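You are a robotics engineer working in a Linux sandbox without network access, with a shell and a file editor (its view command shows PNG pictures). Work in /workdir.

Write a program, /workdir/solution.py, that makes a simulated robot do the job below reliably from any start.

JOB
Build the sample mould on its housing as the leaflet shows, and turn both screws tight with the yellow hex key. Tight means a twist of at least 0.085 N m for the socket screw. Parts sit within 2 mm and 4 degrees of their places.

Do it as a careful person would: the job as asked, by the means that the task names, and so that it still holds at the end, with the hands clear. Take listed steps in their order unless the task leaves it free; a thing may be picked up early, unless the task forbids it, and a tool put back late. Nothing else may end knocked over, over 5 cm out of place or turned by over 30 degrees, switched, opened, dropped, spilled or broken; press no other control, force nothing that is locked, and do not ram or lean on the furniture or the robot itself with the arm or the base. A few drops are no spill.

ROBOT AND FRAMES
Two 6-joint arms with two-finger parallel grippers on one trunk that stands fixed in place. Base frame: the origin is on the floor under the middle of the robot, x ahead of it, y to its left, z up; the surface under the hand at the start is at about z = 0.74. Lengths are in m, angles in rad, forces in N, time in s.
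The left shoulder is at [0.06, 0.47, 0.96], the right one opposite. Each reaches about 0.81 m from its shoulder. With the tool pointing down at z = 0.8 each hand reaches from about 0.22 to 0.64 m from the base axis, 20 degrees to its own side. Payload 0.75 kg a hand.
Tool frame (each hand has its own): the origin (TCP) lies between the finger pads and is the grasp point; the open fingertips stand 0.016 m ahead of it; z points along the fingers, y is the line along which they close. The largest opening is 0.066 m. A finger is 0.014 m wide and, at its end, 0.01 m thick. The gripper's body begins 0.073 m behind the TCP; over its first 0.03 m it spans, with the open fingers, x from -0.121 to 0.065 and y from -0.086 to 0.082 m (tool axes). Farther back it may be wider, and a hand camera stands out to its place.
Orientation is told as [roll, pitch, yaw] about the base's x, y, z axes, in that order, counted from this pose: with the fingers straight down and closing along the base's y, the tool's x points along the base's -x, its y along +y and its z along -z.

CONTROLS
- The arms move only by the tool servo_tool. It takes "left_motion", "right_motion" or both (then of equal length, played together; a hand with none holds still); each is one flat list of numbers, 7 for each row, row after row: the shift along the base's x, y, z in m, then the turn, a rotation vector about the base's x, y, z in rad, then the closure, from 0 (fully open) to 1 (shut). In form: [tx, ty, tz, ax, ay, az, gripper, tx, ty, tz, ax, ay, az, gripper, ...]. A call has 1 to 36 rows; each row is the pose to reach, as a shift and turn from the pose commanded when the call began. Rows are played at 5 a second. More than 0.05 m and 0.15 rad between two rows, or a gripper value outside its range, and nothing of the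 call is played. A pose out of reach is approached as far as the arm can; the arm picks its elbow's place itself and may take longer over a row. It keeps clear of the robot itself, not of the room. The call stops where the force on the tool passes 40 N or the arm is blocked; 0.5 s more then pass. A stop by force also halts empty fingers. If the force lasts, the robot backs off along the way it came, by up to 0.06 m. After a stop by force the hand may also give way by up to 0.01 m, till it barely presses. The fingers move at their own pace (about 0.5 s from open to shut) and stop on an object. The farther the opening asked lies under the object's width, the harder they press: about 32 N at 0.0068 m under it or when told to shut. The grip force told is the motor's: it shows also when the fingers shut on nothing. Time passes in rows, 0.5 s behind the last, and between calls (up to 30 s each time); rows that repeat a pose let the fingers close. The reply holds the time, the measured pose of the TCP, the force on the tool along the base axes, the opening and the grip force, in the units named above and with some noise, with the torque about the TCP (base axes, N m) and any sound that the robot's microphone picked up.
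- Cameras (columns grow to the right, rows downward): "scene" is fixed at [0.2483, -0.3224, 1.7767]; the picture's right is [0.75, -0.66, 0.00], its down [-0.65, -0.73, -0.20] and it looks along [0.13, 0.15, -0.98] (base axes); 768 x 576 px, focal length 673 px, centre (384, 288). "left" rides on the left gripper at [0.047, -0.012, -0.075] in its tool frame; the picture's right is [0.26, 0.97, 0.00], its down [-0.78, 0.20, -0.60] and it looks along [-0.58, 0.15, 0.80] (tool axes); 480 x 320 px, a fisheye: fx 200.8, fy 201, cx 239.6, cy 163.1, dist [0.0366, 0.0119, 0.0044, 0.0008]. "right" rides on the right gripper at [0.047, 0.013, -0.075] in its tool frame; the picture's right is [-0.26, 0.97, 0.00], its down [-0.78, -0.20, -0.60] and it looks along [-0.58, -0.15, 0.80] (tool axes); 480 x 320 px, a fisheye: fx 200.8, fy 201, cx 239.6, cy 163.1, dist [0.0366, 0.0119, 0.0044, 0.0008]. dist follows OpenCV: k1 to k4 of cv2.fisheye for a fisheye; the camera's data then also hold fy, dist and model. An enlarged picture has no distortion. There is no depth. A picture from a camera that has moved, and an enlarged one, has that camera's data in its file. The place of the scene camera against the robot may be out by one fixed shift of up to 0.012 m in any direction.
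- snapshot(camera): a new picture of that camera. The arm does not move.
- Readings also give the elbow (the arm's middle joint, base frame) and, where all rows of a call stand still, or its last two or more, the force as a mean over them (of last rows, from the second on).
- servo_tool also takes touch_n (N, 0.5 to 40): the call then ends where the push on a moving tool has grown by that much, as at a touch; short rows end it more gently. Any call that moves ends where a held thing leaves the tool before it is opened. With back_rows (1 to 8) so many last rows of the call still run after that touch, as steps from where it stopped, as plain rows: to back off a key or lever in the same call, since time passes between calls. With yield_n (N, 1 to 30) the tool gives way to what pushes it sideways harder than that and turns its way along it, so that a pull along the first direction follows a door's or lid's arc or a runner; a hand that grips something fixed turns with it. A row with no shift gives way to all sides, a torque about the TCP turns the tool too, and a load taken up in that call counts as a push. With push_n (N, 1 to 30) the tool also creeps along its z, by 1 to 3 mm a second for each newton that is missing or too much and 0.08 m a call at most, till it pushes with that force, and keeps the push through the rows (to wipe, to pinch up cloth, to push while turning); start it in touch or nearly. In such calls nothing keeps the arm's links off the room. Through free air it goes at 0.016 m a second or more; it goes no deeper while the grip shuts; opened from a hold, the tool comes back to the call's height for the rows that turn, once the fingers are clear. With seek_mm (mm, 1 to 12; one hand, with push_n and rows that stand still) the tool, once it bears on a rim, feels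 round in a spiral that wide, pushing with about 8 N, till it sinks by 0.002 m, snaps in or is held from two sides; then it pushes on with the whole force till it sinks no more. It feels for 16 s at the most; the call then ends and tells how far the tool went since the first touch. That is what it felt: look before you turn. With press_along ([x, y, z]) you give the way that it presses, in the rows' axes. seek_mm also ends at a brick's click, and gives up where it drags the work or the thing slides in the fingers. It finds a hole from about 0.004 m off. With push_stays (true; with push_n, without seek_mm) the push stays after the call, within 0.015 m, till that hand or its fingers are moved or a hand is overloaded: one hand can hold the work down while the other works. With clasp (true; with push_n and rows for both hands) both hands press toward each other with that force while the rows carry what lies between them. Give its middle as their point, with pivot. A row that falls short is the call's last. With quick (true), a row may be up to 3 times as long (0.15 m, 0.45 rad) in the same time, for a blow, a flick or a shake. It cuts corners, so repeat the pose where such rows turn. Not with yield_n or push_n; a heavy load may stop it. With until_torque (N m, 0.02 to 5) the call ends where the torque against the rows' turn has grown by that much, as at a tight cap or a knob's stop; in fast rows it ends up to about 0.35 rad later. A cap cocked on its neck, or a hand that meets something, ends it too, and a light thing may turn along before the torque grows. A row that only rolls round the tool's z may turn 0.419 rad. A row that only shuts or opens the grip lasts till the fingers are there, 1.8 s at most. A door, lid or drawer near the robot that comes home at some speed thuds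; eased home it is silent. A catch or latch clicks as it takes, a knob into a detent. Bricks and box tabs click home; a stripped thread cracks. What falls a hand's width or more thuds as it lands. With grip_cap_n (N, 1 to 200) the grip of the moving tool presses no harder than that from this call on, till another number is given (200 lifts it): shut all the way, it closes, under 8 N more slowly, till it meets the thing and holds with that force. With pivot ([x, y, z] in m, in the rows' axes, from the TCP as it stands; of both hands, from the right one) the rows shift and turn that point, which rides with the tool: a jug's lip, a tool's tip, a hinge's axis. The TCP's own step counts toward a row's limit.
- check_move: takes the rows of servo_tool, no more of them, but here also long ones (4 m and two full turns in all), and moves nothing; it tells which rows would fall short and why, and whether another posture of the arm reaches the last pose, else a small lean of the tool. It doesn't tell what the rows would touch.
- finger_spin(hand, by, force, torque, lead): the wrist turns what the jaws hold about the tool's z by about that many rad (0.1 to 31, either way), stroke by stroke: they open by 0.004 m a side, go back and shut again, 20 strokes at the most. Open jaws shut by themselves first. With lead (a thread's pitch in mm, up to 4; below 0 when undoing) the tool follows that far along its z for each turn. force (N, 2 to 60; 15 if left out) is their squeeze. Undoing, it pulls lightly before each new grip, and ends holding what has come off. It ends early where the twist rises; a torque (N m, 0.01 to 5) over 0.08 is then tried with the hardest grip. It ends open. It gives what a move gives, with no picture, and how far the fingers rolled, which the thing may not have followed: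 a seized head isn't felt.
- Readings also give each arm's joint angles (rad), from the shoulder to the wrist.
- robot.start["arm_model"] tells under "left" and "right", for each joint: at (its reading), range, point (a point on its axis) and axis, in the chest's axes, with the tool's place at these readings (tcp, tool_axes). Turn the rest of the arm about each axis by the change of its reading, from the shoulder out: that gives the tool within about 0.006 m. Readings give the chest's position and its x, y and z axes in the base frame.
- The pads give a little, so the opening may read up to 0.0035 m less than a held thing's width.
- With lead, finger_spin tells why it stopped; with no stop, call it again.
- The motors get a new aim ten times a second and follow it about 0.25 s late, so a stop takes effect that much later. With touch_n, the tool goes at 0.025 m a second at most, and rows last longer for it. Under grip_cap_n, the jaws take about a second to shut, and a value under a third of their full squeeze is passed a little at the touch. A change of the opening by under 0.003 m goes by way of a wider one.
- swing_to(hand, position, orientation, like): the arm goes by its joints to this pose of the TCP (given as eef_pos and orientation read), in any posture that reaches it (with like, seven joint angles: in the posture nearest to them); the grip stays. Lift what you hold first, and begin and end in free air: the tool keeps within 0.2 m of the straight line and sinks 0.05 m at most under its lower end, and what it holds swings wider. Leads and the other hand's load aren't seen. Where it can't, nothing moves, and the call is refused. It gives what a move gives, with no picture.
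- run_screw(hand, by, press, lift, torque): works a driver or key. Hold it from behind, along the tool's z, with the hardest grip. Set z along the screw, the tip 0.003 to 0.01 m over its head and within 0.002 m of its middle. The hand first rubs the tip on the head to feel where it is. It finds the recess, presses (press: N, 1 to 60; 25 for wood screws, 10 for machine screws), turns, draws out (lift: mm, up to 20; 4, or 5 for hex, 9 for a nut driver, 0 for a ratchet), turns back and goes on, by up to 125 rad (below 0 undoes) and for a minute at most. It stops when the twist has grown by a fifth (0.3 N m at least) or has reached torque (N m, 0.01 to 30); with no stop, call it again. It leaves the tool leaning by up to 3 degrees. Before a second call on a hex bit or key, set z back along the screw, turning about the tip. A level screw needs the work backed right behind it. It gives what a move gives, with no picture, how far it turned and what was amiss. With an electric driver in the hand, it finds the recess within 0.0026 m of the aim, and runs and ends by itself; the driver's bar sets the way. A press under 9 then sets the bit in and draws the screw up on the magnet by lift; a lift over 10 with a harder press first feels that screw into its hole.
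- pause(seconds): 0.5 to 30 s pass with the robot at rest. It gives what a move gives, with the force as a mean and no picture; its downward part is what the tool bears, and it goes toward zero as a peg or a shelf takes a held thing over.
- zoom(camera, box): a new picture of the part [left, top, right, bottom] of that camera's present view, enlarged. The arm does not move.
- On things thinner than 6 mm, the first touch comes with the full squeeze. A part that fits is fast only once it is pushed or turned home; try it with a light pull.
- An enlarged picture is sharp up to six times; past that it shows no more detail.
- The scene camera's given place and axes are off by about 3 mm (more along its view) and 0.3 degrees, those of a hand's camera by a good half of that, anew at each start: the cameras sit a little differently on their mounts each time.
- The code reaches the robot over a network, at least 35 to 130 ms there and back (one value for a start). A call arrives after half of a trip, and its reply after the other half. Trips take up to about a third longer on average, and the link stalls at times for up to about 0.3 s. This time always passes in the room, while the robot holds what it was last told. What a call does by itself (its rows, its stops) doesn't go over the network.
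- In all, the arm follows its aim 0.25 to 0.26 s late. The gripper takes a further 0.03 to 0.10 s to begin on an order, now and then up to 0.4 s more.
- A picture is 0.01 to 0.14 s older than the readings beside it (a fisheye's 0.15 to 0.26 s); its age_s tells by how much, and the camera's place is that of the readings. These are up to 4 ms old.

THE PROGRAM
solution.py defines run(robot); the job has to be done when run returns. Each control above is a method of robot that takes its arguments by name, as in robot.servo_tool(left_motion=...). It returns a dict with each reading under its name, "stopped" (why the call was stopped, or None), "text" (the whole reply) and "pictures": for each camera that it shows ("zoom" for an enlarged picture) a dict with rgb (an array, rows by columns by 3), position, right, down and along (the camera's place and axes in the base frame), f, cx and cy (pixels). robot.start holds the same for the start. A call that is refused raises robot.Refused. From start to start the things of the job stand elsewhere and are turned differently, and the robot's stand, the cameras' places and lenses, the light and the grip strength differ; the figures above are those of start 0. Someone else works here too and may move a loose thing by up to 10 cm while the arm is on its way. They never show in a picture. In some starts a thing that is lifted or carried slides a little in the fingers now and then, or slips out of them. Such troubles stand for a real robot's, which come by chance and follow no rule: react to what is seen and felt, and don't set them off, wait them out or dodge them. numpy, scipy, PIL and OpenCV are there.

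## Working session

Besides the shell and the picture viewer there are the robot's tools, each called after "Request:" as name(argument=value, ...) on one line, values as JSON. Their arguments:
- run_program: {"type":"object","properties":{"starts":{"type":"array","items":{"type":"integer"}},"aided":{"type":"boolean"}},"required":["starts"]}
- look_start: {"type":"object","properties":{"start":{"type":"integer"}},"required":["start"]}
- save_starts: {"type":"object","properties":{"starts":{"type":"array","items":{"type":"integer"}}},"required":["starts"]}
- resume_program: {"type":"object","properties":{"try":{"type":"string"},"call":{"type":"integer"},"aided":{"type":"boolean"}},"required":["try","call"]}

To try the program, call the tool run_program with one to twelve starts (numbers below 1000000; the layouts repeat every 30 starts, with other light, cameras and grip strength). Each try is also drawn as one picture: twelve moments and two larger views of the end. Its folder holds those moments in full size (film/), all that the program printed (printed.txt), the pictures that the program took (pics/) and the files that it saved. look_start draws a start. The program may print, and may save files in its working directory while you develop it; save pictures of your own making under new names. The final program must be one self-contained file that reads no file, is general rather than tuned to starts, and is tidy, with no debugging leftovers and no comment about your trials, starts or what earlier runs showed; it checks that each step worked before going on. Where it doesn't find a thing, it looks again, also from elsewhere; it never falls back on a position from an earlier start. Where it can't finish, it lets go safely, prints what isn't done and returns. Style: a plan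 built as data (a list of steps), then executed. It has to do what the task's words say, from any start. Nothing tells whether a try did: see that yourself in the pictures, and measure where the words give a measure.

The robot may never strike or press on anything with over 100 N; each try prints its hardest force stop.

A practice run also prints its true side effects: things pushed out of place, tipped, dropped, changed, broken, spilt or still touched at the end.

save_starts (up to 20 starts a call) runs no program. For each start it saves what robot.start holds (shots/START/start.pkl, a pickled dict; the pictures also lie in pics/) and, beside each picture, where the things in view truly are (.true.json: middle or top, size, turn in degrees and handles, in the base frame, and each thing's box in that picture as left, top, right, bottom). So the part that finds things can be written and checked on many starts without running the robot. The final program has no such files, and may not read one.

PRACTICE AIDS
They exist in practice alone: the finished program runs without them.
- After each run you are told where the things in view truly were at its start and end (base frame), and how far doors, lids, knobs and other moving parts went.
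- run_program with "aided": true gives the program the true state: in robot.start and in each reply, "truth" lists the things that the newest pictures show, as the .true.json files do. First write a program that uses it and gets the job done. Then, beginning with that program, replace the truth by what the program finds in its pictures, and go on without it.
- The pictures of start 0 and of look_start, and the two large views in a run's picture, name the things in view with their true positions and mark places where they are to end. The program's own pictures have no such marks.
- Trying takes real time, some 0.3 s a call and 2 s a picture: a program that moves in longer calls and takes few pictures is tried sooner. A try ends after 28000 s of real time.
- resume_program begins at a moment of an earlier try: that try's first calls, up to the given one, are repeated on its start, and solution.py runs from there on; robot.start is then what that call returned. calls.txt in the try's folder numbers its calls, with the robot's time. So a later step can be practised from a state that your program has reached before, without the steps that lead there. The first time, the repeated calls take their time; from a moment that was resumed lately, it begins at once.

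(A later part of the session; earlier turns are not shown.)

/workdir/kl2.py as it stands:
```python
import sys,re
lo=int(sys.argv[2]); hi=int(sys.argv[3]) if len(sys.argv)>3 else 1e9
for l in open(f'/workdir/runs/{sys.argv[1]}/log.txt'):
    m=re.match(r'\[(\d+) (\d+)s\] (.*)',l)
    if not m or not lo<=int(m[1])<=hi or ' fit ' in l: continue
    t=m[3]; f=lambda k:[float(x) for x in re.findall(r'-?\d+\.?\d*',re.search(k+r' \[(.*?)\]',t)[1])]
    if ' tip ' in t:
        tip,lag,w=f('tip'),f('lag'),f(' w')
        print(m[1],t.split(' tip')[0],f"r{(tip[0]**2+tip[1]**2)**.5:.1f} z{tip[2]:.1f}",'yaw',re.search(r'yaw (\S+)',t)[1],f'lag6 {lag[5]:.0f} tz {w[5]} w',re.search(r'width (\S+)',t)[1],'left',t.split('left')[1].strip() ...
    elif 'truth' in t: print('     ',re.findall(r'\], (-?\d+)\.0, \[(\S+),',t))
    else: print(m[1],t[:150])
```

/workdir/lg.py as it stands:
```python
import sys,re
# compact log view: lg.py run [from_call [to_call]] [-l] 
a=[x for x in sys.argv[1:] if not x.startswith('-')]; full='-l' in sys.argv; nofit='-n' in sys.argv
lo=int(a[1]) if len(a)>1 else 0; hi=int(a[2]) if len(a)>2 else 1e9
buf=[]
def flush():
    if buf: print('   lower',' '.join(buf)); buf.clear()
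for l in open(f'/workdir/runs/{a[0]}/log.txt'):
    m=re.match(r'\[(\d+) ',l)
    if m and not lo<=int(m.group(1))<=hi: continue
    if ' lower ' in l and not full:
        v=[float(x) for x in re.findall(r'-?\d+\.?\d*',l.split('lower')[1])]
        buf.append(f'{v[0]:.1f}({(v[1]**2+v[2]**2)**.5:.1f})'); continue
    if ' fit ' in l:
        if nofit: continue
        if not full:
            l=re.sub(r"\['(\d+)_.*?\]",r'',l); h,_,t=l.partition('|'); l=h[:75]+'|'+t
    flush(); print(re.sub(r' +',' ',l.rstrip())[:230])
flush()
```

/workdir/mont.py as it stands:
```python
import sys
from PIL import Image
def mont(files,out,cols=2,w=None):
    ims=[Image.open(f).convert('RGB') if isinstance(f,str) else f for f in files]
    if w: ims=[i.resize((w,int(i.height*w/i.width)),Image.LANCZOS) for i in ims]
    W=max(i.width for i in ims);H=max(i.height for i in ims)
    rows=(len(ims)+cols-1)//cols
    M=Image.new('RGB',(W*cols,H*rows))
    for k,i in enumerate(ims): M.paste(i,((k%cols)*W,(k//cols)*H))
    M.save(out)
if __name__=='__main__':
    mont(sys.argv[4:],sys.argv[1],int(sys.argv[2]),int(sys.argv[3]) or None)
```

```bash
cd /workdir && cat src/m_screws.py src/k_build.py
```

```text
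# ---------------------------------------------------------------- turning the screws

HEADINGS = np.arange(72) * 5 * DEG
KEY_SEAT = Seat('key', 0, 4, (45,), 0.3)
PITCH = 1 * MM
SEATED_FOOT = 5.2 * MM
PRESS = 5.0
STOP_TWIST = 0.3
TIGHT_TWIST = 0.2


def widest_sweep(cell, arm, grip, screw):
    """The first and last heading of the longest clockwise stroke that the arm can give the key on this screw."""
    head = carry(screw.T, UP * 0.02)
    tools = np.array([[cell.housing.world @ flat(head + UP * lift, -angle) @ grip for angle in HEADINGS]
                      for lift in (-0.008, 0.008)])
    obstacles, q = cell.obstacles(), arm.chain.postures(tools[0])
    hand, best = hand_shape(16, arm.sign), (0, 0, 0)
    costs = strain(arm, tools).max(0)
    for k in np.flatnonzero(costs < 9):
        if obstacles.room([(hand, tools[0, k])], 0.015) < 0.015:
            costs[k] = np.inf
    for limit in (4.5, 9):
        linked = (np.maximum(costs, np.roll(costs, -1)) < limit) & (np.abs(np.roll(q, -1, 0) - q).max(1) < 0.45)
        for first in range(len(linked)):
            count = np.argmin(np.roll(linked, -first))
            best = max(best, (count, -HEADINGS[first], -HEADINGS[first] - count * HEADINGS[1]))
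        if best[0] >= 16:
            break
    return best[1:]


class Driving:
    """Turns one screw down with the held key, stroke by stroke. Places are in mm, in the housing's axes."""

    def __init__(self, cell, arm, screw):
        self.cell, self.arm, self.key, self.screw = cell, arm, arm.held, screw
        self.first, self.last = widest_sweep(cell, arm, inv(self.key.T), screw)
        self.angle, self.held_at, self.idle = self.first, self.key.T, [0.2]

    @property
    def head(self):
        return carry(self.screw.T, UP * 0.02) / MM

    @property
    def tip(self):
        """Where the key's tip is, from the middle of the head's top."""
        return (inv(self.cell.housing.world) @ self.key.world)[:3, 3] / MM - self.head

    @property
    def turns_left(self):
        return (self.screw.T[2, 3] - self.cell.all_of('bush')[0].T[2, 3] - SEATED_FOOT) / PITCH

    def aim(self, height, angle=None):
        place = flat((self.head + UP * height) * MM, self.angle if angle is None else angle)
        return self.cell.housing.world @ place @ inv(self.key.T)

    def postures(self, heights, angles):
        path = [self.arm.joints_for(self.aim(height, angle)) for height, angle in np.broadcast(heights, angles)]
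        if any(q is None for q in path):
            raise Trouble('the screw is out of reach')
        return path

    def sweep(self, angle, height, stride, **stops):
        angles = np.linspace(self.angle, angle, int(abs(angle - self.angle) / stride) + 2)
        try:
            self.arm.follow(self.postures(height, angles[1:]), **stops)
        finally:
            roll = np.array(self.postures(height, angles))
            near = angles[np.abs(roll - self.arm.q).sum(1).argmin()]
            self.angle = near + wrap(yaw_of(inv(self.cell.housing.world) @ self.key.world) - near)

    def measure(self):
        cell = self.cell
        cell.belief.loosen(self.screw, spread_of((0.15, 0.15, 0.3), (0.3, 0.3, 0)))
        points = carry(cell.housing.world, (self.head + box_corners((-30, 30), (-25, 25), (-25, 35))) * MM)
        cell.watch(self.arm, [t for t in cell.things if t is self.key or cell.housing in t.lineage()], points,
                   [self.key] + cell.all_of('cavity plate'))
        if norm(gap(self.held_at, self.key.T)[3:]) > 0.2 or norm(
                carry(self.key.T, UP * 0.096) - carry(self.held_at, UP * 0.096)) > 0.008:
            raise Trouble('the key has slid in the fingers')

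    def sink(self):
        """Set the tip on the middle of the head; did it get there?"""
        for count in range(16):
            height, astray = self.tip[2], norm(self.tip[:2]) - 0.3 - 0.04 * count
            if height < 0.8 and astray < 0.5 or height < -1:
                break
            if height > 6:
                self.arm.step_to(self.postures(3, self.angle)[0], free=False)
            else:
                step = min(2.5 + 0.2 * count, height + 1 - 1.5 * astray)
                self.arm.creep(self.aim(height - step), self.key.T[:3, 3])
        return norm(self.tip[:2]) < 2 and self.tip[2] < 2.5

    def turn(self, angle, stride, **stops):
        """Press and turn towards this heading; did something stop it?"""
        before, self.arm.press = self.angle, PRESS
        try:
            self.sweep(angle, max(self.tip[2] - 1, -4), stride, **stops)
            return False
        except Stopped:
            return True
        finally:
            self.arm.press = 0.0
            turns = np.clip(self.turns_left, 0, (before - self.angle) / (2 * np.pi))
            self.screw.T = shifted(self.screw.T, -UP * PITCH * turns)

    def stroke(self):
        """Turn the key as far as it goes; return the twist with which the screw then holds against it."""
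        if not self.turn(self.last, 0.11, until_torque=STOP_TWIST):
            self.state('turned')
            self.idle.append(self.arm.wrench[5])
            return 0.0
        self.state('stopped')
        if self.tip[2] > -1.5 or self.turns_left > 1.5:
            return 0.0
        with suppress(Trouble):
            self.turn(self.angle - 0.14, 0.03)
        self.state('pushed', np.median(self.idle))
        return (self.arm.wrench[5] - np.median(self.idle)) * (self.tip[2] < -1.5)

    def lift(self):
        """Turn back into the play of the hex, where the key does not jam, and draw it out."""
        low = self.tip[2]
        for count, back in enumerate((4, 3, -3, 5, -4, 5)):
            self.arm.rest()
            self.angle, high = self.angle + back * DEG, 7 + count
            self.arm.follow(self.postures([low, low, (low + high) / 2, high, high], self.angle))
            self.state('lifted')
            if self.tip[2] > 4:
                return
        raise Trouble('the key does not come out of the screw')

    def come_free(self):
        """Draw the key out of a screw that is about down, and see that the mould has not come along."""
        for _ in range(2):
            self.lift()
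            with suppress(Trouble):
                return self.measure()
            self.arm.follow(self.postures([3, 0, -3, -3], self.angle))
        self.lift()
        self.measure()

    def approach(self):
        cell, arm = self.cell, self.arm
        cell.travel(arm, self.aim(15))
        marks = carry(cell.housing.world, (self.head + box_corners((-6, 6), (-6, 6), (1,))) * MM)
        cell.post_helper(arm, marks, [self.aim(0, angle) for angle in np.linspace(self.first, self.last, 8)])
        self.measure()
        arm.glide(self.aim(6), 0.006)

    def run(self):
        """Tight is a screw whose head is seen to be down, and that holds against the key that sits in it."""
        self.approach()
        misses = holds = 0
        for _ in range(int(12 * 2 * np.pi / (self.first - self.last)) + 8):
            self.measure()
            self.state('measured')
            misses = 0 if self.sink() else misses + 1
            if misses > 3:
                break
            twist = 0.0 if misses else self.stroke()
            if self.turns_left < 0.6 or twist:
                self.come_free()
                self.state('free', twist)
                holds += twist > TIGHT_TWIST
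                if holds > (self.turns_left > 0.6):
                    return
            else:
                self.lift()
            self.sweep(self.first, 9, 0.13)
        self.lift()
        raise Trouble('the screw does not get tight')


class Fitter(Builder):
    """Works with the key."""

    def __init__(self, robot):
        super().__init__(robot)
        self.key_yaws = []

    def screws(self):
        return sorted((screw for screw in self.all_of('screw') if screw.parent is self.housing), key=lambda s: s.T[0, 3])

    def the_key(self):
        if not self.all_of('key'):
            self.find('key')
        if not self.all_of('key'):
            raise Trouble('the key is not to be seen')
        return self.all_of('key')[0]

    def stand_key_up(self):
        """Pick a fallen key up by its shaft and set it into its stand."""
        if self.the_key().parent is None:
            hop = self.fetch(KEY_SEAT)
            self.set_in(hop, KEY_SEAT, goal_of(hop, KEY_SEAT))
            self.inspect(hop.arm, self.the_key())

    def take_key(self):
        """Take the key from its stand with the grip that gives the longest strokes."""
        self.stand_key_up()
        key = self.the_key()
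        source = Station(self.arms, 'key', key.world, self.obstacles([key], 0), 0.056, (16, 8), grips=HANDLE_GRIPS)
        options = []
        for choice in range(len(source.least)):
            arm, grip = self.arms[choice // len(source.grips)], source.grips[choice % len(source.grips)]
            stop = source.stop_for(choice)
            if stop:
                span = min(np.ptp(widest_sweep(self, arm, grip.T, screw)) for screw in self.screws())
                options.append((span - 0.03 * source.least[choice], span, choice, source.hop(choice, stop, stop, 0)))
        if not options or max(options)[1] < 62 * DEG:
            raise Trouble('no grip on the key reaches the screws')
        self.key_yaws.append(yaw_of(key.T))
        self.pick(key, max(options)[-1])

    def tighten(self, number):
        if self.the_key().parent not in self.arms:
            self.take_key()
        Driving(self, self.the_key().parent, self.screws()[number]).run()

    def return_key(self):
        """Set the key into its stand, turned as it was found there."""
        self.stand_key_up()
        key = self.the_key()
        if key.parent in self.arms:
            hop, first, last = key.parent.hop, self.key_yaws[0], self.key_yaws[-1]
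            homes = place_of(KEY_SEAT) @ np.array([flat((0, 0, 0), yaw) for yaw in (first, first + np.pi, last)])
            costs = strain(hop.arm, self.base_of(KEY_SEAT).world @ homes @ inv(key.T)) + [0, 50, 100]
            self.set_in(hop, KEY_SEAT, homes[costs.argmin()])
            self.inspect(hop.arm, key)

    def put_back(self, arm, look):
        if arm.hop.take.station.grips is not HANDLE_GRIPS:
            return super().put_back(arm, look)
        self.withdraw(arm)
        self.return_key()

    def clear_hands(self):
        for arm in sorted(self.arms, key=lambda arm: arm.held is None):
            self.free_hand(arm)

    def recover(self):
        """After trouble: shun the last pose a little, free the hands and find the things anew."""
        if self.errand:
            self.errand[0].mishaps.append(self.errand[1])
        self.clear_hands()
        self.look_into_seat()
        self.survey()


# ---------------------------------------------------------------- building

# A part's place in the housing's axes, and the heights of its foot at which it meets something on its way; in mm.
Seat = namedtuple('Seat', 'kind x z gates within')
SEATED = spread_of((0.4, 0.4, 0.15), (0.3, 0.3, 0.6))
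DROPPED_IN = spread_of((0.6, 0.6, 1.2), (1.2, 1.2, 0.8))


def place_of(seat, above=0):
    return pose(np.array([seat.x, 0, seat.z + above]) * MM)


def goal_of(hop, seat):
    """The pose in which this hop brings its part to the seat."""
    return place_of(seat) @ inv(hop.give.station.T) @ hop.give.T @ inv(hop.take.T) @ hop.take.station.T


class Builder(Handler):
    """Sets parts into the mould."""

    def __init__(self, robot):
        super().__init__(robot)
        self.seat, self.filled = None, []

    def seat_stations(self, seat, thing):
        """Where a part may be let go: in its place or, well down on the guide posts, a little above it."""
        obstacles, stations = self.obstacles([thing], 0), []
        for drop in [0] + [drop for drop in (8, 16, 26) if seat.z + drop < seat.gates[-1] - 20]:
            T, lift = self.base_of(seat).world @ place_of(seat, drop), (seat.gates[0] - seat.z - drop + 14) * MM
            stations.append(Station(self.arms, seat.kind, T, obstacles, lift, (7, 4), 0.35 * drop, weight=2, lifted=False,
                                    poses=spun(T, 24) if seat.kind == 'key' else None))
        return stations

    def bring_nearer(self, seat):
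        """One move that brings a part nearer to this seat. If it ends with the part in hand, return the last hop."""
        things = [thing for thing in self.loose() if thing.kind == seat.kind]
        if not things:
            raise Trouble(f'no {seat.kind} is to be seen')
        chains = [(thing, self.chain_to(thing, self.seat_stations(seat, thing))) for thing in things if not self.burdens(thing)]
        chains = [(thing, chain) for thing, chain in chains if chain]
        if not chains:
            return self.make_way(things[0])
        thing, chain = min(chains, key=lambda option: option[1][0].cost)
        self.pick(thing, chain[0])
        return chain[0] if len(chain) == 1 else self.put(thing, chain[0])

    def fetch(self, seat):
        """Take up a part for this seat, by way of the table if need be; return its last hop."""
        for _ in range(10):
            with suppress(Changed):
                hop = self.bring_nearer(seat)
                if hop:
                    return hop
        raise Trouble(f'the {seat.kind} does not come within reach')

    def base_of(self, seat):
        return self.all_of('key stand')[0] if seat.kind == 'key' else self.housing

    def post_helper(self, arm, marks, poses):
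        """Let the other hand look on, out of the way of these poses."""
        postures = [arm.q] + [q for q in map(arm.joints_for, poses) if q is not None]
        T = self.vantage(arm.other, marks, [body for q in postures for body in arm.bodies(q, loaded=False)])
        if T is not None and T is not arm.other.T:
            rows = self.free_route(arm.other, arm.other.joints_for(T))
            if rows is not None:
                self.go(arm.other, rows)

    def watch(self, arm, things, points, sure):
        """Measure things with every camera that sees these points."""
        arm.other.rest()
        views = [self.hand_view(arm, points)]
        if in_sight(self.scene.world[:3, 3], points, [], self.screens()).mean() > 0.3:
            views.append(self.scene_view(points))
        if np.abs(arm.other.fisheye(points).mean(0) / arm.other.lens[2] - 0.5).max() < 0.35:
            views.append(self.hand_view(arm.other, points))
        if arm.held:
            self.check_hold(arm.held, views)
        fit = self.study(views, things, sure)
        if not fit:
            raise Trouble(f'the {sure[0].kind} is not seen where it should be')
        return fit

    def watch_seat(self, arm, thing, seat):
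        base = self.base_of(seat)
        around = box_corners((seat.x - 35, seat.x + 35), (-27, 27), (seat.gates[0] - 15, seat.gates[0] + 5))
        points = np.vstack([thing.corners, carry(base.world, around * MM)])
        fit = self.watch(arm, [t for t in self.things if t is thing or base in t.lineage()], points, [thing])
        for earlier in self.filled if seat.kind == 'pin' or seat.kind == 'retainer plate' and arm.held else ():
            pin = self.occupant(earlier)
            if earlier.kind == 'pin' and pin and pin is not thing and fit.seen.get(pin, 0) > 40 and fit.quality([pin]) < 0.25:
                self.forget(pin)
                self.seat = earlier
                raise Trouble('a pin no longer stands in its place')

    def occupant(self, seat):
        return next((t for t in self.all_of(seat.kind) if t.parent is self.housing and abs(t.T[0, 3] / MM - seat.x) < 8), None)

    def mount(self, seat):
        """Fill this seat, and first any earlier one that has lost its part."""
        for each in [earlier for earlier in self.filled if not self.occupant(earlier)] + [seat]:
            self.seat = each
            self.find(each.kind)
            self.fill(each)
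        self.filled.append(seat)

    def set_in(self, hop, seat, goal):
        insertion = Insertion(self, hop, seat, goal)
        insertion.approach()
        insertion.run()

    def fill(self, seat):
        thing = self.occupant(seat)
        if thing:
            hop = self.revisit(thing, seat)
        else:
            hop = self.fetch(seat)
            thing = hop.arm.held
            self.set_in(hop, seat, goal_of(hop, seat))
        for _ in range(3):
            if self.seated(hop.arm, thing, seat):
                return
            hop = hop._replace(take=hop.give)
            self.take_hold(thing, hop)
            insertion = Insertion(self, hop, seat, place_of(seat))
            hop.arm.glide(insertion.aim(insertion.height + 2), free=False)
            insertion.run()
        raise Trouble(f'the {seat.kind} does not come to rest in its place')

    def revisit(self, thing, seat):
        """Bring the hands back to a seat, one of them ready to take the part in it."""
        hop = min((station.best() for station in self.seat_stations(seat, thing)), key=lambda option: option[0])[1]
        if hop is None:
            raise Trouble(f'no hand reaches the place of the {seat.kind}')
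        self.open_hand(hop.arm, hop.take.opening)
        self.travel(hop.arm, shifted(hop.take.tool, UP * hop.take.station.lift))
        self.post_helper(hop.arm, thing.corners, [hop.take.tool])
        return hop

    def seated(self, arm, thing, seat):
        """Look whether a part that was let go lies in its place."""
        try:
            self.watch_seat(arm, thing, seat)
        except Trouble:
            if self.seat is seat:
                self.forget(thing)
            raise
        step = gap(place_of(seat), thing.T)
        log('seated', seat.kind, mmdeg(step))
        if step[2] > 1.6 * MM or norm(step[3:5]) > (8 if seat.kind == 'screw' else 3) * DEG:
            return False
        thing.T = shifted(place_of(seat), step[:3] * [1, 1, 0])
        self.belief.enter(thing, SEATED)
        return True

    def look_into_seat(self):
        """A part that was lost over the mould may have fallen into its place."""
        seat = self.seat
        lost = [at for kind, at in self.letdowns[-1:] if seat and kind == seat.kind and kind in self.missing()]
        if lost and not self.occupant(seat) and norm((lost[0] - self.housing.middle)[:2]) < 0.08:
            thing = self.add(seat.kind, place_of(seat), DROPPED_IN)
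            thing.parent = self.housing
            try:
                self.watch_seat(self.revisit(thing, seat).arm, thing, seat)
            except Trouble:
                self.things.remove(thing)


class Insertion:
    """Lowers a held thing to its goal, which is told in the axes of the housing or of the key's stand.

    From the height of free fall down it is guided on all sides, and may be let go if the hand gets no lower.
    """

    def __init__(self, cell, hop, seat, goal):
        self.cell, self.hop, self.arm, self.thing, self.seat, self.goal = cell, hop, hop.arm, hop.arm.held, seat, goal
        self.foot = carry(inv(goal), np.array([seat.x, 0, seat.z]) * MM)
        self.base, self.aside = cell.base_of(seat), np.zeros(2)
        drop = (inv(self.base.world) @ hop.give.station.T)[2, 3] / MM - seat.z
        self.floor = seat.z + (drop + 2 if drop > 4 else 0)
        self.free_fall = min(self.floor + 12, seat.gates[-1] - 4)

    def aim(self, height):
        T = shifted(self.goal, np.r_[self.aside, height - self.seat.z] * MM)
        return self.base.world @ T @ inv(self.thing.T)

    @property
    def height(self):
        return carry(inv(self.base.world) @ self.thing.world, self.foot)[2] / MM

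    def measure(self):
        cell, arm = self.cell, self.arm
        cell.watch_seat(arm, self.thing, self.seat)
        room = cell.obstacles().room([(arm.shape, self.aim(self.free_fall))], 0)
        log('  room', round(room / MM, 1))
        if self.seat.kind != 'key' and (room < -1.5 * MM or cell.has_slid(arm, self.hop, 0.012, 20 * DEG)):
            raise Trouble(f'the {self.thing.kind} has slid in the fingers')

    def lower(self):
        """Go down, slowly and only when well aimed at each gate, till the part stops; is it home?"""
        arm, seat, point, stalls = self.arm, self.seat, carry(self.thing.T, self.foot), 0
        for count in range(50):
            height = self.height
            gates = [gate for gate in seat.gates if gate < height + 2]
            ahead = height - max(gates + [self.floor])
            astray = norm(arm.miss(self.aim(height), point)[:2]) / MM - seat.within - 0.02 * count
            log('  lower', round(height, 1), mmdeg(arm.miss(self.aim(height), point)), arm.wrench[:3], stalls)
            if height < self.floor - 0.3 or stalls > (3 if height < self.floor + 1.5 else 4):
                break
            step = min(2.5, ahead + 1 - 1.5 * astray) if gates and ahead > 0.5 and not stalls else 2.5 + 1.5 * stalls
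            if ahead > 7 and not stalls:
                arm.step_to(arm.joints_for(self.aim(height - min(ahead - 4, 9))), free=False)
            else:
                dither = 0.8 * MM * heading(2.4 * count) * (stalls > 0 and height > self.floor + 2)
                arm.creep(shifted(self.aim(height - step), dither), point)
            stalls = stalls + 1 if step > (2 if ahead > 1 else 1) and height - self.height < 0.3 else 0
        return self.height < self.floor + 2.8

    def approach(self):
        arm, seat = self.arm, self.seat
        self.cell.travel(arm, self.aim(seat.gates[0] + 14))
        corners = SHAPES[seat.kind].corners
        half = np.abs(corners[corners[:, 2] < 0.03, :2]).max(0) / MM + 2
        marks = box_corners(seat.x + half[0] * np.array([-1, 0, 1]), (-half[1], half[1]), (seat.gates[0] + 2,))
        self.cell.post_helper(arm, carry(self.base.world, marks * MM), [self.aim(self.floor)])
        self.measure()
        arm.glide(self.aim(seat.gates[0] + 3.5), 0.006)

    def feel_way_in(self):
        for attempt in range(12):
            self.measure()
            with suppress(Stopped):
                if self.lower():
                    return
            log(' STUCK', self.height)
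            if attempt and self.height < self.free_fall:
                return
            self.aside = 0.45 * np.sqrt(attempt) * heading(2.4 * attempt)[:2]
            self.arm.glide(self.aim(self.height + 3.5), free=False)
        raise Trouble(f'the {self.thing.kind} does not go in')

    def run(self):
        """Set the thing in and let go; after trouble, draw it back out."""
        try:
            self.feel_way_in()
        except Trouble:
            if not self.arm.emptied and self.height < self.seat.gates[0] + 5:
                self.arm.glide(self.aim(self.seat.gates[0] + 10), 0.008, free=False)
            raise
        if self.seat.kind == 'key':
            self.cell.release(self.arm, self.hop, self.base, self.goal, IN_STAND)
        else:
            self.cell.release(self.arm, self.hop, self.base, place_of(self.seat), DROPPED_IN)
```

```bash
cd /workdir && grep -n "take_key\|PRINT\|seated screw" runs/033_start25/log.txt | head -20; python3 kl2.py 033_start25 1000 1640 | awk 'NR<=40 || (NR%4==0 && NR<130) || NR>=130' | cut -c1-120 | head -170
```

```text
61:[85 154s] PRINT Trouble mount the ejector plate the ejector plate is not where it was
575:[964 1162s] seated screw [-0.24 -0.13 -0.12 -0.72  0.1  -0.  ]
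602:[1017 1234s] seated screw [-0.21 -0.37  0.18 -0.51  0.55 -0.  ]
800:[1626 2204s] PRINT Trouble tighten the first screw the screw does not get tight
1030:[2320 3139s] PRINT Trouble tighten the first screw the screw does not get tight
1231:[2665 3682s] PRINT Trouble tighten the first screw SVD did not converge
1482:[3139 4527s] PRINT Trouble tighten the first screw the screw does not get tight
1003   room 0.0
1003   lower 116.4 [0.83 0.41 0.   0.03 0.11 0.09] [-1.3 -2.4 -2.5] 0
1004   lower 116.4 [ 0.27  0.65 -0.    0.09  0.22  0.07] [-12.9  -9.8  -1.8] 1
1005   lower 114.8 [-0.32  0.39 -0.    0.21 -0.   -0.  ] [-11.  -11.2  -0.3] 0
1006   lower 113.0 [-0.11  0.06 -0.    0.32 -0.05 -0.22] [-12.5 -11.7   0. ] 0
1007   lower 110.8 [-0.43 -0.05 -0.    0.5  -0.22 -0.3 ] [-13.5 -11.6  -2. ] 0
1008   lower 108.0 [ 0.04  0.11 -0.    0.8  -0.33 -0.21] [-6.8 -6.   0.8] 0
1009   lower 105.7 [ 0.45  0.07  0.    0.92 -0.55 -0.27] [-14.3 -11.4   0.6] 0
1011 grip right 17.0 -> 16.8 [ 0.49 -0.31  0.36 -0.23 -0.11  0.03]
1017 seated screw [-0.21 -0.37  0.18 -0.51  0.55 -0.  ]
1017 CHECKPOINT 15 1017
1017 ##### tighten the first screw cpu=260
1033 grip right 7.0 -> 14.9 [ 0.56 -0.32  0.17 -0.24 -0.12  0.06]
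1050 measured r1.8 z3.1 yaw -250.0 lag6 3 tz 0.0 w 0.0149 left 1969
1056 turned r1.0 z-3.1 yaw -584.3 lag6 -11 tz 0.0 w 0.0149 left 1635
1058 lifted r1.2 z8.1 yaw -580.3 lag6 5 tz -0.03 w 0.0149 left 1635
1064 measured r1.5 z9.0 yaw -250.2 lag6 -0 tz 0.01 w 0.0149 left 1604
1074 turned r1.6 z-0.1 yaw -584.6 lag6 -10 tz 0.05 w 0.0149 left 1270
1076 lifted r2.1 z8.2 yaw -580.6 lag6 -0 tz 0.05 w 0.0149 left 1270
1082 measured r0.4 z8.8 yaw -250.1 lag6 -3 tz 0.01 w 0.0149 left 1212
1096 turned r2.2 z0.2 yaw -584.3 lag6 -13 tz 0.05 w 0.0149 left 878
1098 lifted r1.5 z8.3 yaw -580.3 lag6 2 tz 0.0 w 0.0149 left 878
1104 measured r0.7 z8.7 yaw -250.2 lag6 -2 tz 0.01 w 0.0149 left 873
1123 turned r4.0 z1.3 yaw -584.9 lag6 -4 tz 0.03 w 0.0149 left 538
1125 lifted r1.4 z7.9 yaw -580.9 lag6 3 tz 0.01 w 0.0149 left 538
1131 measured r3.8 z8.8 yaw -250.2 lag6 -3 tz 0.01 w 0.0149 left 404
1150 turned r3.2 z1.1 yaw -584.6 lag6 -7 tz 0.06 w 0.0149 left 69
1152 lifted r1.7 z7.8 yaw -580.6 lag6 -0 tz -0.02 w 0.0149 left 69
1156 free 0.0 r2.7 z7.7 yaw -580.6 lag6 0 tz 0.0 w 0.0149 left 191
1162 measured r0.7 z8.6 yaw -250.4 lag6 -1 tz -0.01 w 0.0149 left 137
1181 turned r3.9 z1.2 yaw -584.8 lag6 -0 tz 0.01 w 0.0149 left 0
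1183 lifted r1.5 z7.6 yaw -580.8 lag6 2 tz -0.01 w 0.0149 left 0
1187 free 0.0 r1.6 z8.1 yaw -580.8 lag6 0 tz 0.01 w 0.0149 left -118
1193 measured r0.3 z8.7 yaw -250.3 lag6 -4 tz -0.04 w 0.0149 left -188
1212 turned r1.8 z1.3 yaw -584.3 lag6 -13 tz 0.01 w 0.0149 left -188
1214 lifted r2.0 z7.6 yaw -580.3 lag6 1 tz 0.02 w 0.0149 left -188
1218 free 0.0 r2.6 z8.3 yaw -580.3 lag6 -0 tz 0.02 w 0.0149 left -344
1224 measured r2.5 z8.5 yaw -250.3 lag6 -5 tz -0.02 w 0.0149 left -341
1243 turned r1.2 z1.6 yaw -584.3 lag6 -14 tz 0.05 w 0.0149 left -341
1245 lifted r2.6 z8.1 yaw -580.3 lag6 6 tz 0.01 w 0.0149 left -341
1276 lifted r0.3 z8.4 yaw -580.7 lag6 1 tz 0.04 w 0.0149 left -327
1307 lifted r1.3 z8.0 yaw -580.6 lag6 3 tz -0.01 w 0.0149 left -339
1338 lifted r1.4 z7.9 yaw -580.9 lag6 3 tz 0.01 w 0.0149 left -247
1369 lifted r0.5 z8.2 yaw -580.7 lag6 6 tz 0.02 w 0.0149 left -352
1400 lifted r0.3 z8.1 yaw -580.5 lag6 -1 tz -0.03 w 0.0149 left -409
1431 lifted r0.9 z8.5 yaw -580.7 lag6 3 tz 0.0 w 0.0149 left -458
1462 lifted r0.9 z7.6 yaw -580.5 lag6 5 tz 0.02 w 0.0149 left -459
1493 lifted r1.5 z8.2 yaw -580.6 lag6 3 tz -0.02 w 0.0149 left -369
1524 lifted r1.6 z8.0 yaw -580.8 lag6 -2 tz -0.01 w 0.0149 left -283
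1555 lifted r0.2 z8.2 yaw -580.5 lag6 3 tz -0.02 w 0.0149 left -261
1586 lifted r0.8 z7.5 yaw -580.7 lag6 1 tz -0.03 w 0.0149 left -319
1616 lifted r1.5 z8.8 yaw -580.7 lag6 2 tz 0.03 w 0.0149 left -307
1626 PRINT Trouble tighten the first screw the screw does not get tight
```

```bash
cd /workdir && cat src/y_dev.py | head -120
```

```text
import pickle, time, os, sys, traceback
LOGF = open('log.txt', 'w')
CALLS = [0]
NOW = [0.0]
BUDGET = [3500]
class OverBudget(BaseException): pass
def mmdeg(g): return np.round(np.r_[g[:3] / MM, g[3:] / DEG], 2)
np.set_printoptions(precision=4, suppress=True, linewidth=200)
def log(*a):
    print(f'[{CALLS[0]} {NOW[0]:.0f}s]', *a, file=LOGF, flush=True)
class Spy:
    def __init__(s, robot):
        s.r = robot; s.start = robot.start; s.Refused = robot.Refused; s.truth = robot.start.get('truth')
    def __getattr__(s, n):
        f = getattr(s.r, n)
        def g(**k):
            if CALLS[0] > BUDGET[0]: raise OverBudget()
            r = f(**k); CALLS[0] += 1; NOW[0] = r.get('time') or NOW[0]; s.last = r
            if r.get('truth'): s.truth = r['truth']
            if r.get('stopped'): log('STOPPED', n, r['stopped'])
            for line in r.get('text', '').split('\n'):
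                if any(w in line for w in ('sound', 'heard', 'short', 'reach')): log('NOTE', line[:200])
            return r
        return g
def overlay(view, things, blockers=()):
    im = np.ascontiguousarray(view.rgb.astype(np.uint8))
    for t in things:
        tr = Trace(view, t, list(dict.fromkeys(list(things) + list(blockers))), [], 5)
        for p in tr.pixels: cv2.circle(im, tuple(np.round(p * 16).astype(int).tolist()), 10, (255, 0, 255), -1, cv2.LINE_AA, 4)
    return im
os.makedirs('ov', exist_ok=True)
_zoom = Cell.zoom
def zoom(s, camera, *a):
    v = _zoom(s, camera, *a); v.tag = f'{CALLS[0]:04d}_{camera[0]}'; v.shown = []
    return v
Cell.zoom = zoom
_run = Fit.run
def frun(s, *a, **k):
    t0 = time.process_time(); _run(s, *a, **k)
    if all(hasattr(v, 'tag') for v in s.views) and not QUIET[0]:
        off = s.offset().reshape(-1, 6)
        log('fit', [v.tag for v in s.views], f'Q={s.quality():.2f} cpu={time.process_time() - t0:.1f}',
            ' '.join(f"{getattr(t, 'kind', '?')[:7]}:{s.quality([t]):.2f}/{s.seen.get(t, 0)}" for t in s.things if s.seen.get(t, 0)),
            '|', ' '.join(f"{getattr(n, 'kind', getattr(n, 'side', 'cam'))[:7]}{np.round(mmdeg(o), 1).tolist()}" for n, o in zip(s.free, off) if np.abs(mmdeg(o)).max() > 0.5))
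        for v in s.views:
            v.shown = list(dict.fromkeys(v.shown + s.things))
            cv2.imwrite(f'ov/{v.tag}.jpg', overlay(v, v.shown, s.blockers)[..., ::-1], [1, 88])
    return s
QUIET = [False]
Fit.run = frun
NAMES = {'ejector plate': 'ejector plate', 'retainer plate': 'retainer plate', 'core plate': 'core plate', 'core insert': 'insert',
         'cavity plate': 'cavity plate', 'sprue bush': 'bush', 'ejector pin': 'pin', 'return spring': 'spring', 'socket screw': 'screw'}
def from_truth(cell, tr=None):
    tr = tr or cell.robot.start['truth']
    pin = max((t['centre'] for t in tr if t['name'] == 'ejector pin'), key=lambda c: c[1]); o = np.array([pin[0], pin[1], TABLE])
    for kind, d in (('housing', (.17, -.205)), ('pin rack', (0, -.055)), ('screw rack', (-.015, -.475)), ('key stand', (.09, -.585))):
        cell.add(kind, flat(o + [*d, 0], -90 * DEG), spread_of((1, 1, .05), (.02, .02, .3)) if kind != 'screw rack' else spread_of((8, 8, .05), (.02, .02, .3)))
    cell.add('key', flat([0, 0, .004], 0), spread_of((1, 1, .1), (1, 1, 2))).parent = cell.all_of('key stand')[0]
    cell.add('leaflet', flat(o + [.46, -.205, 0], -90 * DEG), spread_of(1, 1)).fixed = True
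    for t in tr:
        if t['name'] in NAMES:
            cell.add(NAMES[t['name']], flat([*t['centre'][:2], t['foot_top_z'][0]], t['yaw'] * DEG * (SORTS[NAMES[t['name']]].folds < 12)), spread_of((1, 1, .05), (.1, .1, 1)))
    cell.stocked = True
class _Pk(pickle.Pickler):
    def persistent_id(s, o):
        if isinstance(o, Spy): return ('robot', 0)
        if isinstance(o, type) and globals().get(o.__name__) is o: return ('cls', o.__name__)
        if isinstance(o, Shape):
            for k, v in SHAPES.items():
                if v is o: return ('shape', k)
            return ('none', 0)
        if isinstance(o, View): return ('none', 0)
def checkpoint(cell, name, extra=None):
    with open(f'ck_{name}.pkl', 'wb') as f: _Pk(f).dump((cell, CALLS[0], extra))
    log('CHECKPOINT', name, CALLS[0])
Hop.__new__.__defaults__ = (0, 0)
def restore(path, robot):
    class U(pickle.Unpickler):
        def persistent_load(s, p):
            return {'robot': lambda: robot, 'cls': lambda: globals()[p[1]], 'shape': lambda: SHAPES[p[1]], 'none': lambda: None}[p[0]]()
    cell, CALLS[0], extra = U(open(path, 'rb')).load()
    for arm in cell.arms: arm.shape = hand_shape(round(arm.width / MM), arm.sign); arm.__dict__.setdefault('mishaps', [])
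    cell.__dict__.setdefault('errand', None); cell.__dict__.setdefault('filled', []); cell.__dict__.setdefault('seat', None)
    return cell, extra
def describe(chain):
    if not chain: return 'none'
    def one(s): return f"{np.round(s.T[:2, 3], 2).tolist()} dir{np.round(s.tool[:3, 2], 2).tolist()} op{s.opening / MM:.0f}"
    return ' ; '.join(f"{h.arm.side}{' SLIDE' + str(np.round(h.take.station.slide[:2], 2)) if h.take.station.slide.any() else ''} G{np.round((inv(h.take.T) @ h.take.tool)[:3, 3] / MM).tolist()} {one(h.take)} -> {one(h.give)}" for h in chain)
_chain_to = Handler.chain_to
def chain_to(s, thing, goals):
    t0 = time.process_time(); c = _chain_to(s, thing, goals); log('chain', thing.kind, f'cpu={time.process_time() - t0:.1f}', describe(c)); return c
Handler.chain_to = chain_to
_right = Handler.hop_to_right
def hop_to_right(s, thing):
    t0 = time.process_time(); c = _right(s, thing)
    log('right', thing.kind, np.round(thing.world[:3, 2], 2), f'cpu={time.process_time() - t0:.1f}', describe(c), c and (round(c[0].cost, 1), 'roll', round(np.arcsin((inv(c[0].take.T) @ c[0].take.tool)[2, 1]) / DEG), 'to', np.round(c[0].give.T[2, :3], 2))); return c
Handler.hop_to_right = hop_to_right
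_grip = Arm.grip
def grip(s, *a):
    T = s.T; w = _grip(s, *a); log('grip', s.side, round(a[0] / MM, 1), '->', round(w / MM, 1), mmdeg(gap(T, s.T))); return w
Arm.grip = grip

def refind(cell, kind):
    for arm in cell.arms: cell.park(arm)
    cell.robot.snapshot(camera='scene')
    for t in cell.robot.truth:
        if NAMES.get(t['name']) == kind and all(norm(x.middle[:2] - t['centre'][:2]) > .004 for x in cell.all_of(kind)):
            x = max((x for x in cell.all_of(kind) if x.parent is None), key=lambda x: min(norm(x.middle[:2] - u['centre'][:2]) for u in cell.robot.truth if NAMES.get(u['name']) == kind))
            x.T = flat([*t['centre'][:2], t['foot_top_z'][0]], t['yaw'] * DEG); cell.belief.enter(x, resting(x.T)); log('refound', kind, t['centre'])
REC = []
_call = Arm.call
def call(s, control, **k):
    q0, t0 = s.q, NOW[0]; r = _call(s, control, **k)
    REC.append(dict(n=CALLS[0], side=s.side, control=control, q0=q0, q=s.q, dt=NOW[0] - t0, wrench=s.wrench, held=getattr(s.held, 'kind', None), stopped=r['stopped'], cmd=s.command))
    return r
Arm.call = call
_check = Arm.check
def check(s, r):
```

```bash
cd /workdir && python3 lg.py 033_start25 1030 1225 | grep -v "tip\|truth" | cut -c1-200 | head -50; ls runs/033_start25/ov | awk -F_ '$1>=1044 && $1<=1225' | tr '\n' ' '; grep " tip " runs/033_start25/log.txt | sed -n 1,14p | cut -c1-200
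```

```text
[1033 1254s] grip right 7.0 -> 14.9 [ 0.56 -0.32 0.17 -0.24 -0.12 0.06]
[1039 1258s] fit Q=0.86 cpu=0.1 key:0.86/96 | key[-2.3, -0.2, 1.6, -0.2, 0.1, -0.2]
[1039 1258s] fit Q=0.86 cpu=0.1 key:0.86/96 | key[-2.6, -0.4, 1.7, -0.3, 0.3, -0.2]
[1039 1258s] fit Q=0.85 cpu=0.2 screw r:0.65/17 key sta:0.77/53 key:0.85/9| key[-2.3, -0.2, 1.6, -0.2, 0.1, -0.2]
[1044 1266s] fit Q=0.86 cpu=0.5 key:0.86/256 | key[-0.7, 0.1, 0.2, 0.1, 0.4, 0.1]
[1044 1266s] fit Q=0.86 cpu=0.3 key:0.86/256 | key[-0.7, 0.1, 0.1, 0.1, 0.4, 0.0]
[1044 1266s] fit Q=0.79 cpu=2.4 housing:0.75/660 cavity :0.84/895 retaine:| cam[0.0, 0.9, 0.0, 0.0, 0.0, 0.0] left[0.5, 0.2, -0.6, 0.2, 0.1, -0.1]
[1050 1272s] fit Q=0.84 cpu=0.4 key:0.84/285 |
[1050 1272s] fit Q=0.85 cpu=0.4 key:0.85/285 |
[1050 1272s] fit Q=0.79 cpu=2.4 housing:0.74/598 cavity :0.83/895 retaine:|
[1064 1305s] fit Q=0.84 cpu=0.5 key:0.84/268 |
[1064 1305s] fit Q=0.85 cpu=0.3 key:0.85/268 |
[1064 1305s] fit Q=0.76 cpu=2.5 housing:0.76/632 cavity :0.79/923 retaine:| right[0.9, 0.3, 0.0, -0.0, -0.2, 0.1] screw[-0.9, -0.1, -0.1, -0.1, -0.8, -0.0] left[0.1, -0.6, -0.0, 0.1, 0.0, -0.2]
[1082 1342s] fit Q=0.84 cpu=0.5 key:0.84/281 |
[1082 1342s] fit Q=0.84 cpu=0.3 key:0.84/281 |
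[1082 1342s] fit Q=0.77 cpu=2.3 housing:0.76/603 cavity :0.80/923 retaine:| right[0.9, 0.3, 0.1, -0.0, -0.3, 0.1] screw[-0.7, -0.1, -0.2, 0.2, -0.3, 0.0]
[1104 1382s] fit Q=0.85 cpu=0.4 key:0.85/283 | key[-0.6, -0.0, -0.1, 0.0, 0.4, -0.0]
[1104 1382s] fit Q=0.85 cpu=0.3 key:0.85/283 | key[-0.6, 0.0, -0.1, 0.0, 0.4, -0.0]
[1104 1382s] fit Q=0.76 cpu=2.5 housing:0.76/604 cavity :0.80/918 retaine:| right[0.7, -0.1, 0.2, -0.1, -0.2, -0.1]
[1131 1426s] fit Q=0.83 cpu=0.4 key:0.83/289 |
[1131 1426s] fit Q=0.81 cpu=0.3 key:0.81/313 | key[-0.0, 1.4, -0.8, 0.9, 0.1, 0.1] right[0.3, 0.4, -0.1, 0.9, -0.1, -0.0]
[1131 1426s] fit Q=0.77 cpu=2.5 housing:0.77/592 cavity :0.81/921 retaine:| right[0.6, 0.0, 0.2, -0.1, -0.2, 0.1] screw[-0.5, -0.2, -0.4, -0.0, -1.1, -0.0]
[1156 1459s] fit Q=0.91 cpu=0.5 key:0.91/216 |
[1156 1459s] fit Q=0.91 cpu=0.3 key:0.91/216 | key[-0.6, -0.6, 0.0, -0.4, 0.4, -0.2]
[1156 1459s] fit Q=0.75 cpu=2.4 housing:0.72/645 cavity :0.80/1000 retaine| left[-1.1, -0.1, 0.3, -0.1, 0.1, 0.1]
[1162 1474s] fit Q=0.84 cpu=0.5 key:0.84/284 | key[-0.5, -0.1, -0.0, -0.0, 0.3, 0.0]
[1162 1474s] fit Q=0.80 cpu=0.4 key:0.80/313 | key[-0.5, 1.4, -0.8, 0.9, 0.4, 0.1] right[0.2, 0.4, -0.6, 0.9, -0.1, 0.0]
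[1162 1474s] fit Q=0.76 cpu=2.6 housing:0.75/611 cavity :0.80/931 retaine:| right[0.6, 0.0, -0.0, -0.1, -0.2, 0.0]
[1187 1508s] fit Q=0.91 cpu=0.5 key:0.91/220 | key[-0.7, -0.5, 0.0, -0.3, 0.4, -0.0]
[1187 1508s] fit Q=0.92 cpu=0.3 key:0.92/219 | key[-0.4, -0.7, 0.1, -0.4, 0.3, -0.1]
[1187 1508s] fit Q=0.76 cpu=2.4 housing:0.72/646 cavity :0.82/1000 retaine| screw[-0.6, -0.2, -0.3, 0.2, -0.1, 0.0]
[1193 1524s] fit Q=0.84 cpu=0.4 key:0.84/285 | key[-0.6, -0.1, -0.0, -0.0, 0.3, -0.0]
[1193 1524s] fit Q=0.79 cpu=0.3 key:0.79/316 | key[-0.2, 1.4, -0.7, 0.9, 0.2, 0.0] right[0.3, 0.1, -0.4, 0.9, -0.0, -0.0]
[1193 1524s] fit Q=0.77 cpu=2.2 housing:0.75/602 cavity :0.82/931 retaine:|
[1218 1557s] fit Q=0.90 cpu=0.4 key:0.90/219 | key[-0.9, -0.5, -0.1, -0.3, 0.6, -0.1]
[1218 1557s] fit Q=0.89 cpu=0.3 key:0.89/223 | key[-0.8, -0.6, 0.0, -0.4, 0.5, -0.2]
[1218 1557s] fit Q=0.76 cpu=2.2 housing:0.72/645 cavity :0.83/998 retaine:| screw[0.1, 0.1, -0.4, -0.3, 0.7, -0.0]
[1224 1572s] fit Q=0.85 cpu=0.4 key:0.85/284 |
[1224 1572s] fit Q=0.81 cpu=0.3 key:0.81/313 | key[0.1, 1.4, -0.6, 0.9, -0.0, 0.1] right[0.3, 0.2, -0.5, 0.8, 0.1, 0.0]
[1224 1572s] fit Q=0.78 cpu=2.4 housing:0.76/634 cavity :0.82/936 retaine:| screw[0.1, 0.1, 0.0, -0.2, 0.6, 0.0]
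 File "solution.py", line 3057, in _carry_out
 go += 1; step.action(fitter, *step.arguments); return True
 ~~~~~~~~~~~^^^^^^^^^^^^^^^^^^^^^^^^^
 File "solution.py", line 2801, in tighten
 Driving(self, self.the_key().parent, self.screws()[number]).run()
 ~~~~~~~~~~~~~~~~~~~~~~~~~~~~~~~~~~~~~~~~~~~~~~~~~~~~~~~~~~~~~~~^^
 File "solution.py", line 2738, in run
 self.measure()
 ~~~~~~~~~~~~^^
 File "solution.py", line 2657, in measure
1044_l.jpg 1048_r.jpg 1049_s.jpg 1050_l.jpg 1062_r.jpg 1063_s.jpg 1064_l.jpg 1080_r.jpg 1081_s.jpg 1082_l.jpg 1102_r.jpg 1103_s.jpg 1104_l.jpg 1129_r.jpg 1130_s.jpg 1131_l.jpg 1154_r.jpg 1155_s.jpg 1156_l.jpg 1160_r.jpg 1161_s.jpg 1162_l.jpg 1185_r.jpg 1186_s.jpg 1187_l.jpg 1191_r.jpg 1192_s.jpg 1193_l.jpg 1216_r.jpg 1217_s.jpg 1218_l.jpg 1222_r.jpg 1223_s.jpg 1224_l.jpg [1050 1272s] measured tip [-1.37  1.13  3.07] yaw -250.0 lean [0.2 0. ] lag [ 0.2 23.6 10.9 -1.8  0.6  2.6] w [-7.   -4.9  -5.6   0.12 -0.34  0.  ] width 0.0149 left 1969
[1056 1292s] turned tip [ 0.32  0.96 -3.15] yaw -584.3 lean [ 0.  -0.2] lag [ -1.9  32.6  -2.1   2.7  -2.3 -10.6] w [13.7   8.6   3.1   0.08  0.12  0.  ] width 0.0149 left 1635
[1058 1294s] lifted tip [ 0.77 -0.93  8.14] yaw -580.3 lean [-0.2  0.2] lag [ 2.4 42.4 15.4 -1.2 -6.6  4.9] w [ 1.2   1.3  -6.2   0.04 -0.09 -0.03] width 0.0149 left 1635
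[1064 1305s] measured tip [-0.73 -1.3   9.04] yaw -250.2 lean [0.4 0. ] lag [ 0.1 23.   7.1 -0.  -0.4 -0.5] w [ 4.8   2.6   0.4  -0.09  0.21  0.01] width 0.0149 left 1604
[1074 1328s] turned tip [ 1.12  1.14 -0.06] yaw -584.6 lean [-0.3  0.2] lag [-2.3 26.8 -3.6  5.8 -1.9 -9.6] w [ 9.3   5.8   2.3   0.25 -0.21  0.05] width 0.0149 left 1270
[1076 1331s] lifted tip [-1.25 -1.71  8.19] yaw -580.6 lean [0.2 0.2] lag [ 1.4 45.  11.  -0.4 -0.8 -0.5] w [-1.3  -0.1  -7.5   0.09 -0.3   0.05] width 0.0149 left 1270
[1082 1342s] measured tip [-0.13  0.34  8.76] yaw -250.1 lean [ 0.1 -0.2] lag [-0.3 23.   6.6  0.3 -0.1 -3.3] w [4.3  2.7  0.8  0.01 0.14 0.01] width 0.0149 left 1212
[1096 1368s] turned tip [1.91 1.03 0.23] yaw -584.3 lean [-0.4  0.4] lag [ -0.7  26.9  -4.4   5.6  -2.8 -13.1] w [ 9.1   6.7   2.3   0.14 -0.16  0.05] width 0.0149 left 878
[1098 1370s] lifted tip [-0.4  -1.49  8.32] yaw -580.3 lean [-0.1  0.1] lag [ 0.8 43.6 12.7  3.4 -3.3  2.2] w [-0.8  -0.8  -7.3   0.21 -0.23  0.  ] width 0.0149 left 878
[1104 1382s] measured tip [-0.25 -0.69  8.67] yaw -250.2 lean [0.  0.1] lag [-0.  23.   6.7  0.4  0.  -2. ] w [-0.9  -0.8  -1.4   0.07  0.03  0.01] width 0.0149 left 873
[1123 1412s] turned tip [2.61 3.07 1.31] yaw -584.9 lean [-0.5  0.1] lag [ 1.3 23.  -1.   2.2 -1.1 -4. ] w [11.9   8.5   7.9  -0.02  0.33  0.03] width 0.0149 left 538
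[1125 1414s] lifted tip [-0.98 -1.01  7.93] yaw -580.9 lean [0.3 0. ] lag [ 2.7 46.5  9.5 -0.4  2.   2.7] w [-1.2   0.2  -6.8   0.23 -0.25  0.01] width 0.0149 left 538
[1131 1426s] measured tip [-1.04  3.65  8.75] yaw -250.2 lean [ 0.4 -0.9] lag [-0.  22.8  6.4  0.3  0.2 -3. ] w [ 0.1   0.3  -1.6   0.03  0.08  0.01] width 0.0149 left 404
[1150 1456s] turned tip [2.97 1.15 1.15] yaw -584.6 lean [-0.4  0.2] lag [ 0.8 28.8 -7.5  7.4 -0.9 -7. ] w [ 8.7   5.4   1.5   0.34 -0.19  0.06] width 0.0149 left 69
```

```bash
cd /workdir && cd runs/033_start25/ov && python3 /workdir/mont.py /workdir/v/a.png 3 620 1048_r.jpg 1049_s.jpg 1050_l.jpg 1129_r.jpg 1130_s.jpg 1131_l.jpg 1216_r.jpg 1217_s.jpg 1218_l.jpg
```

```text
(no output)
```

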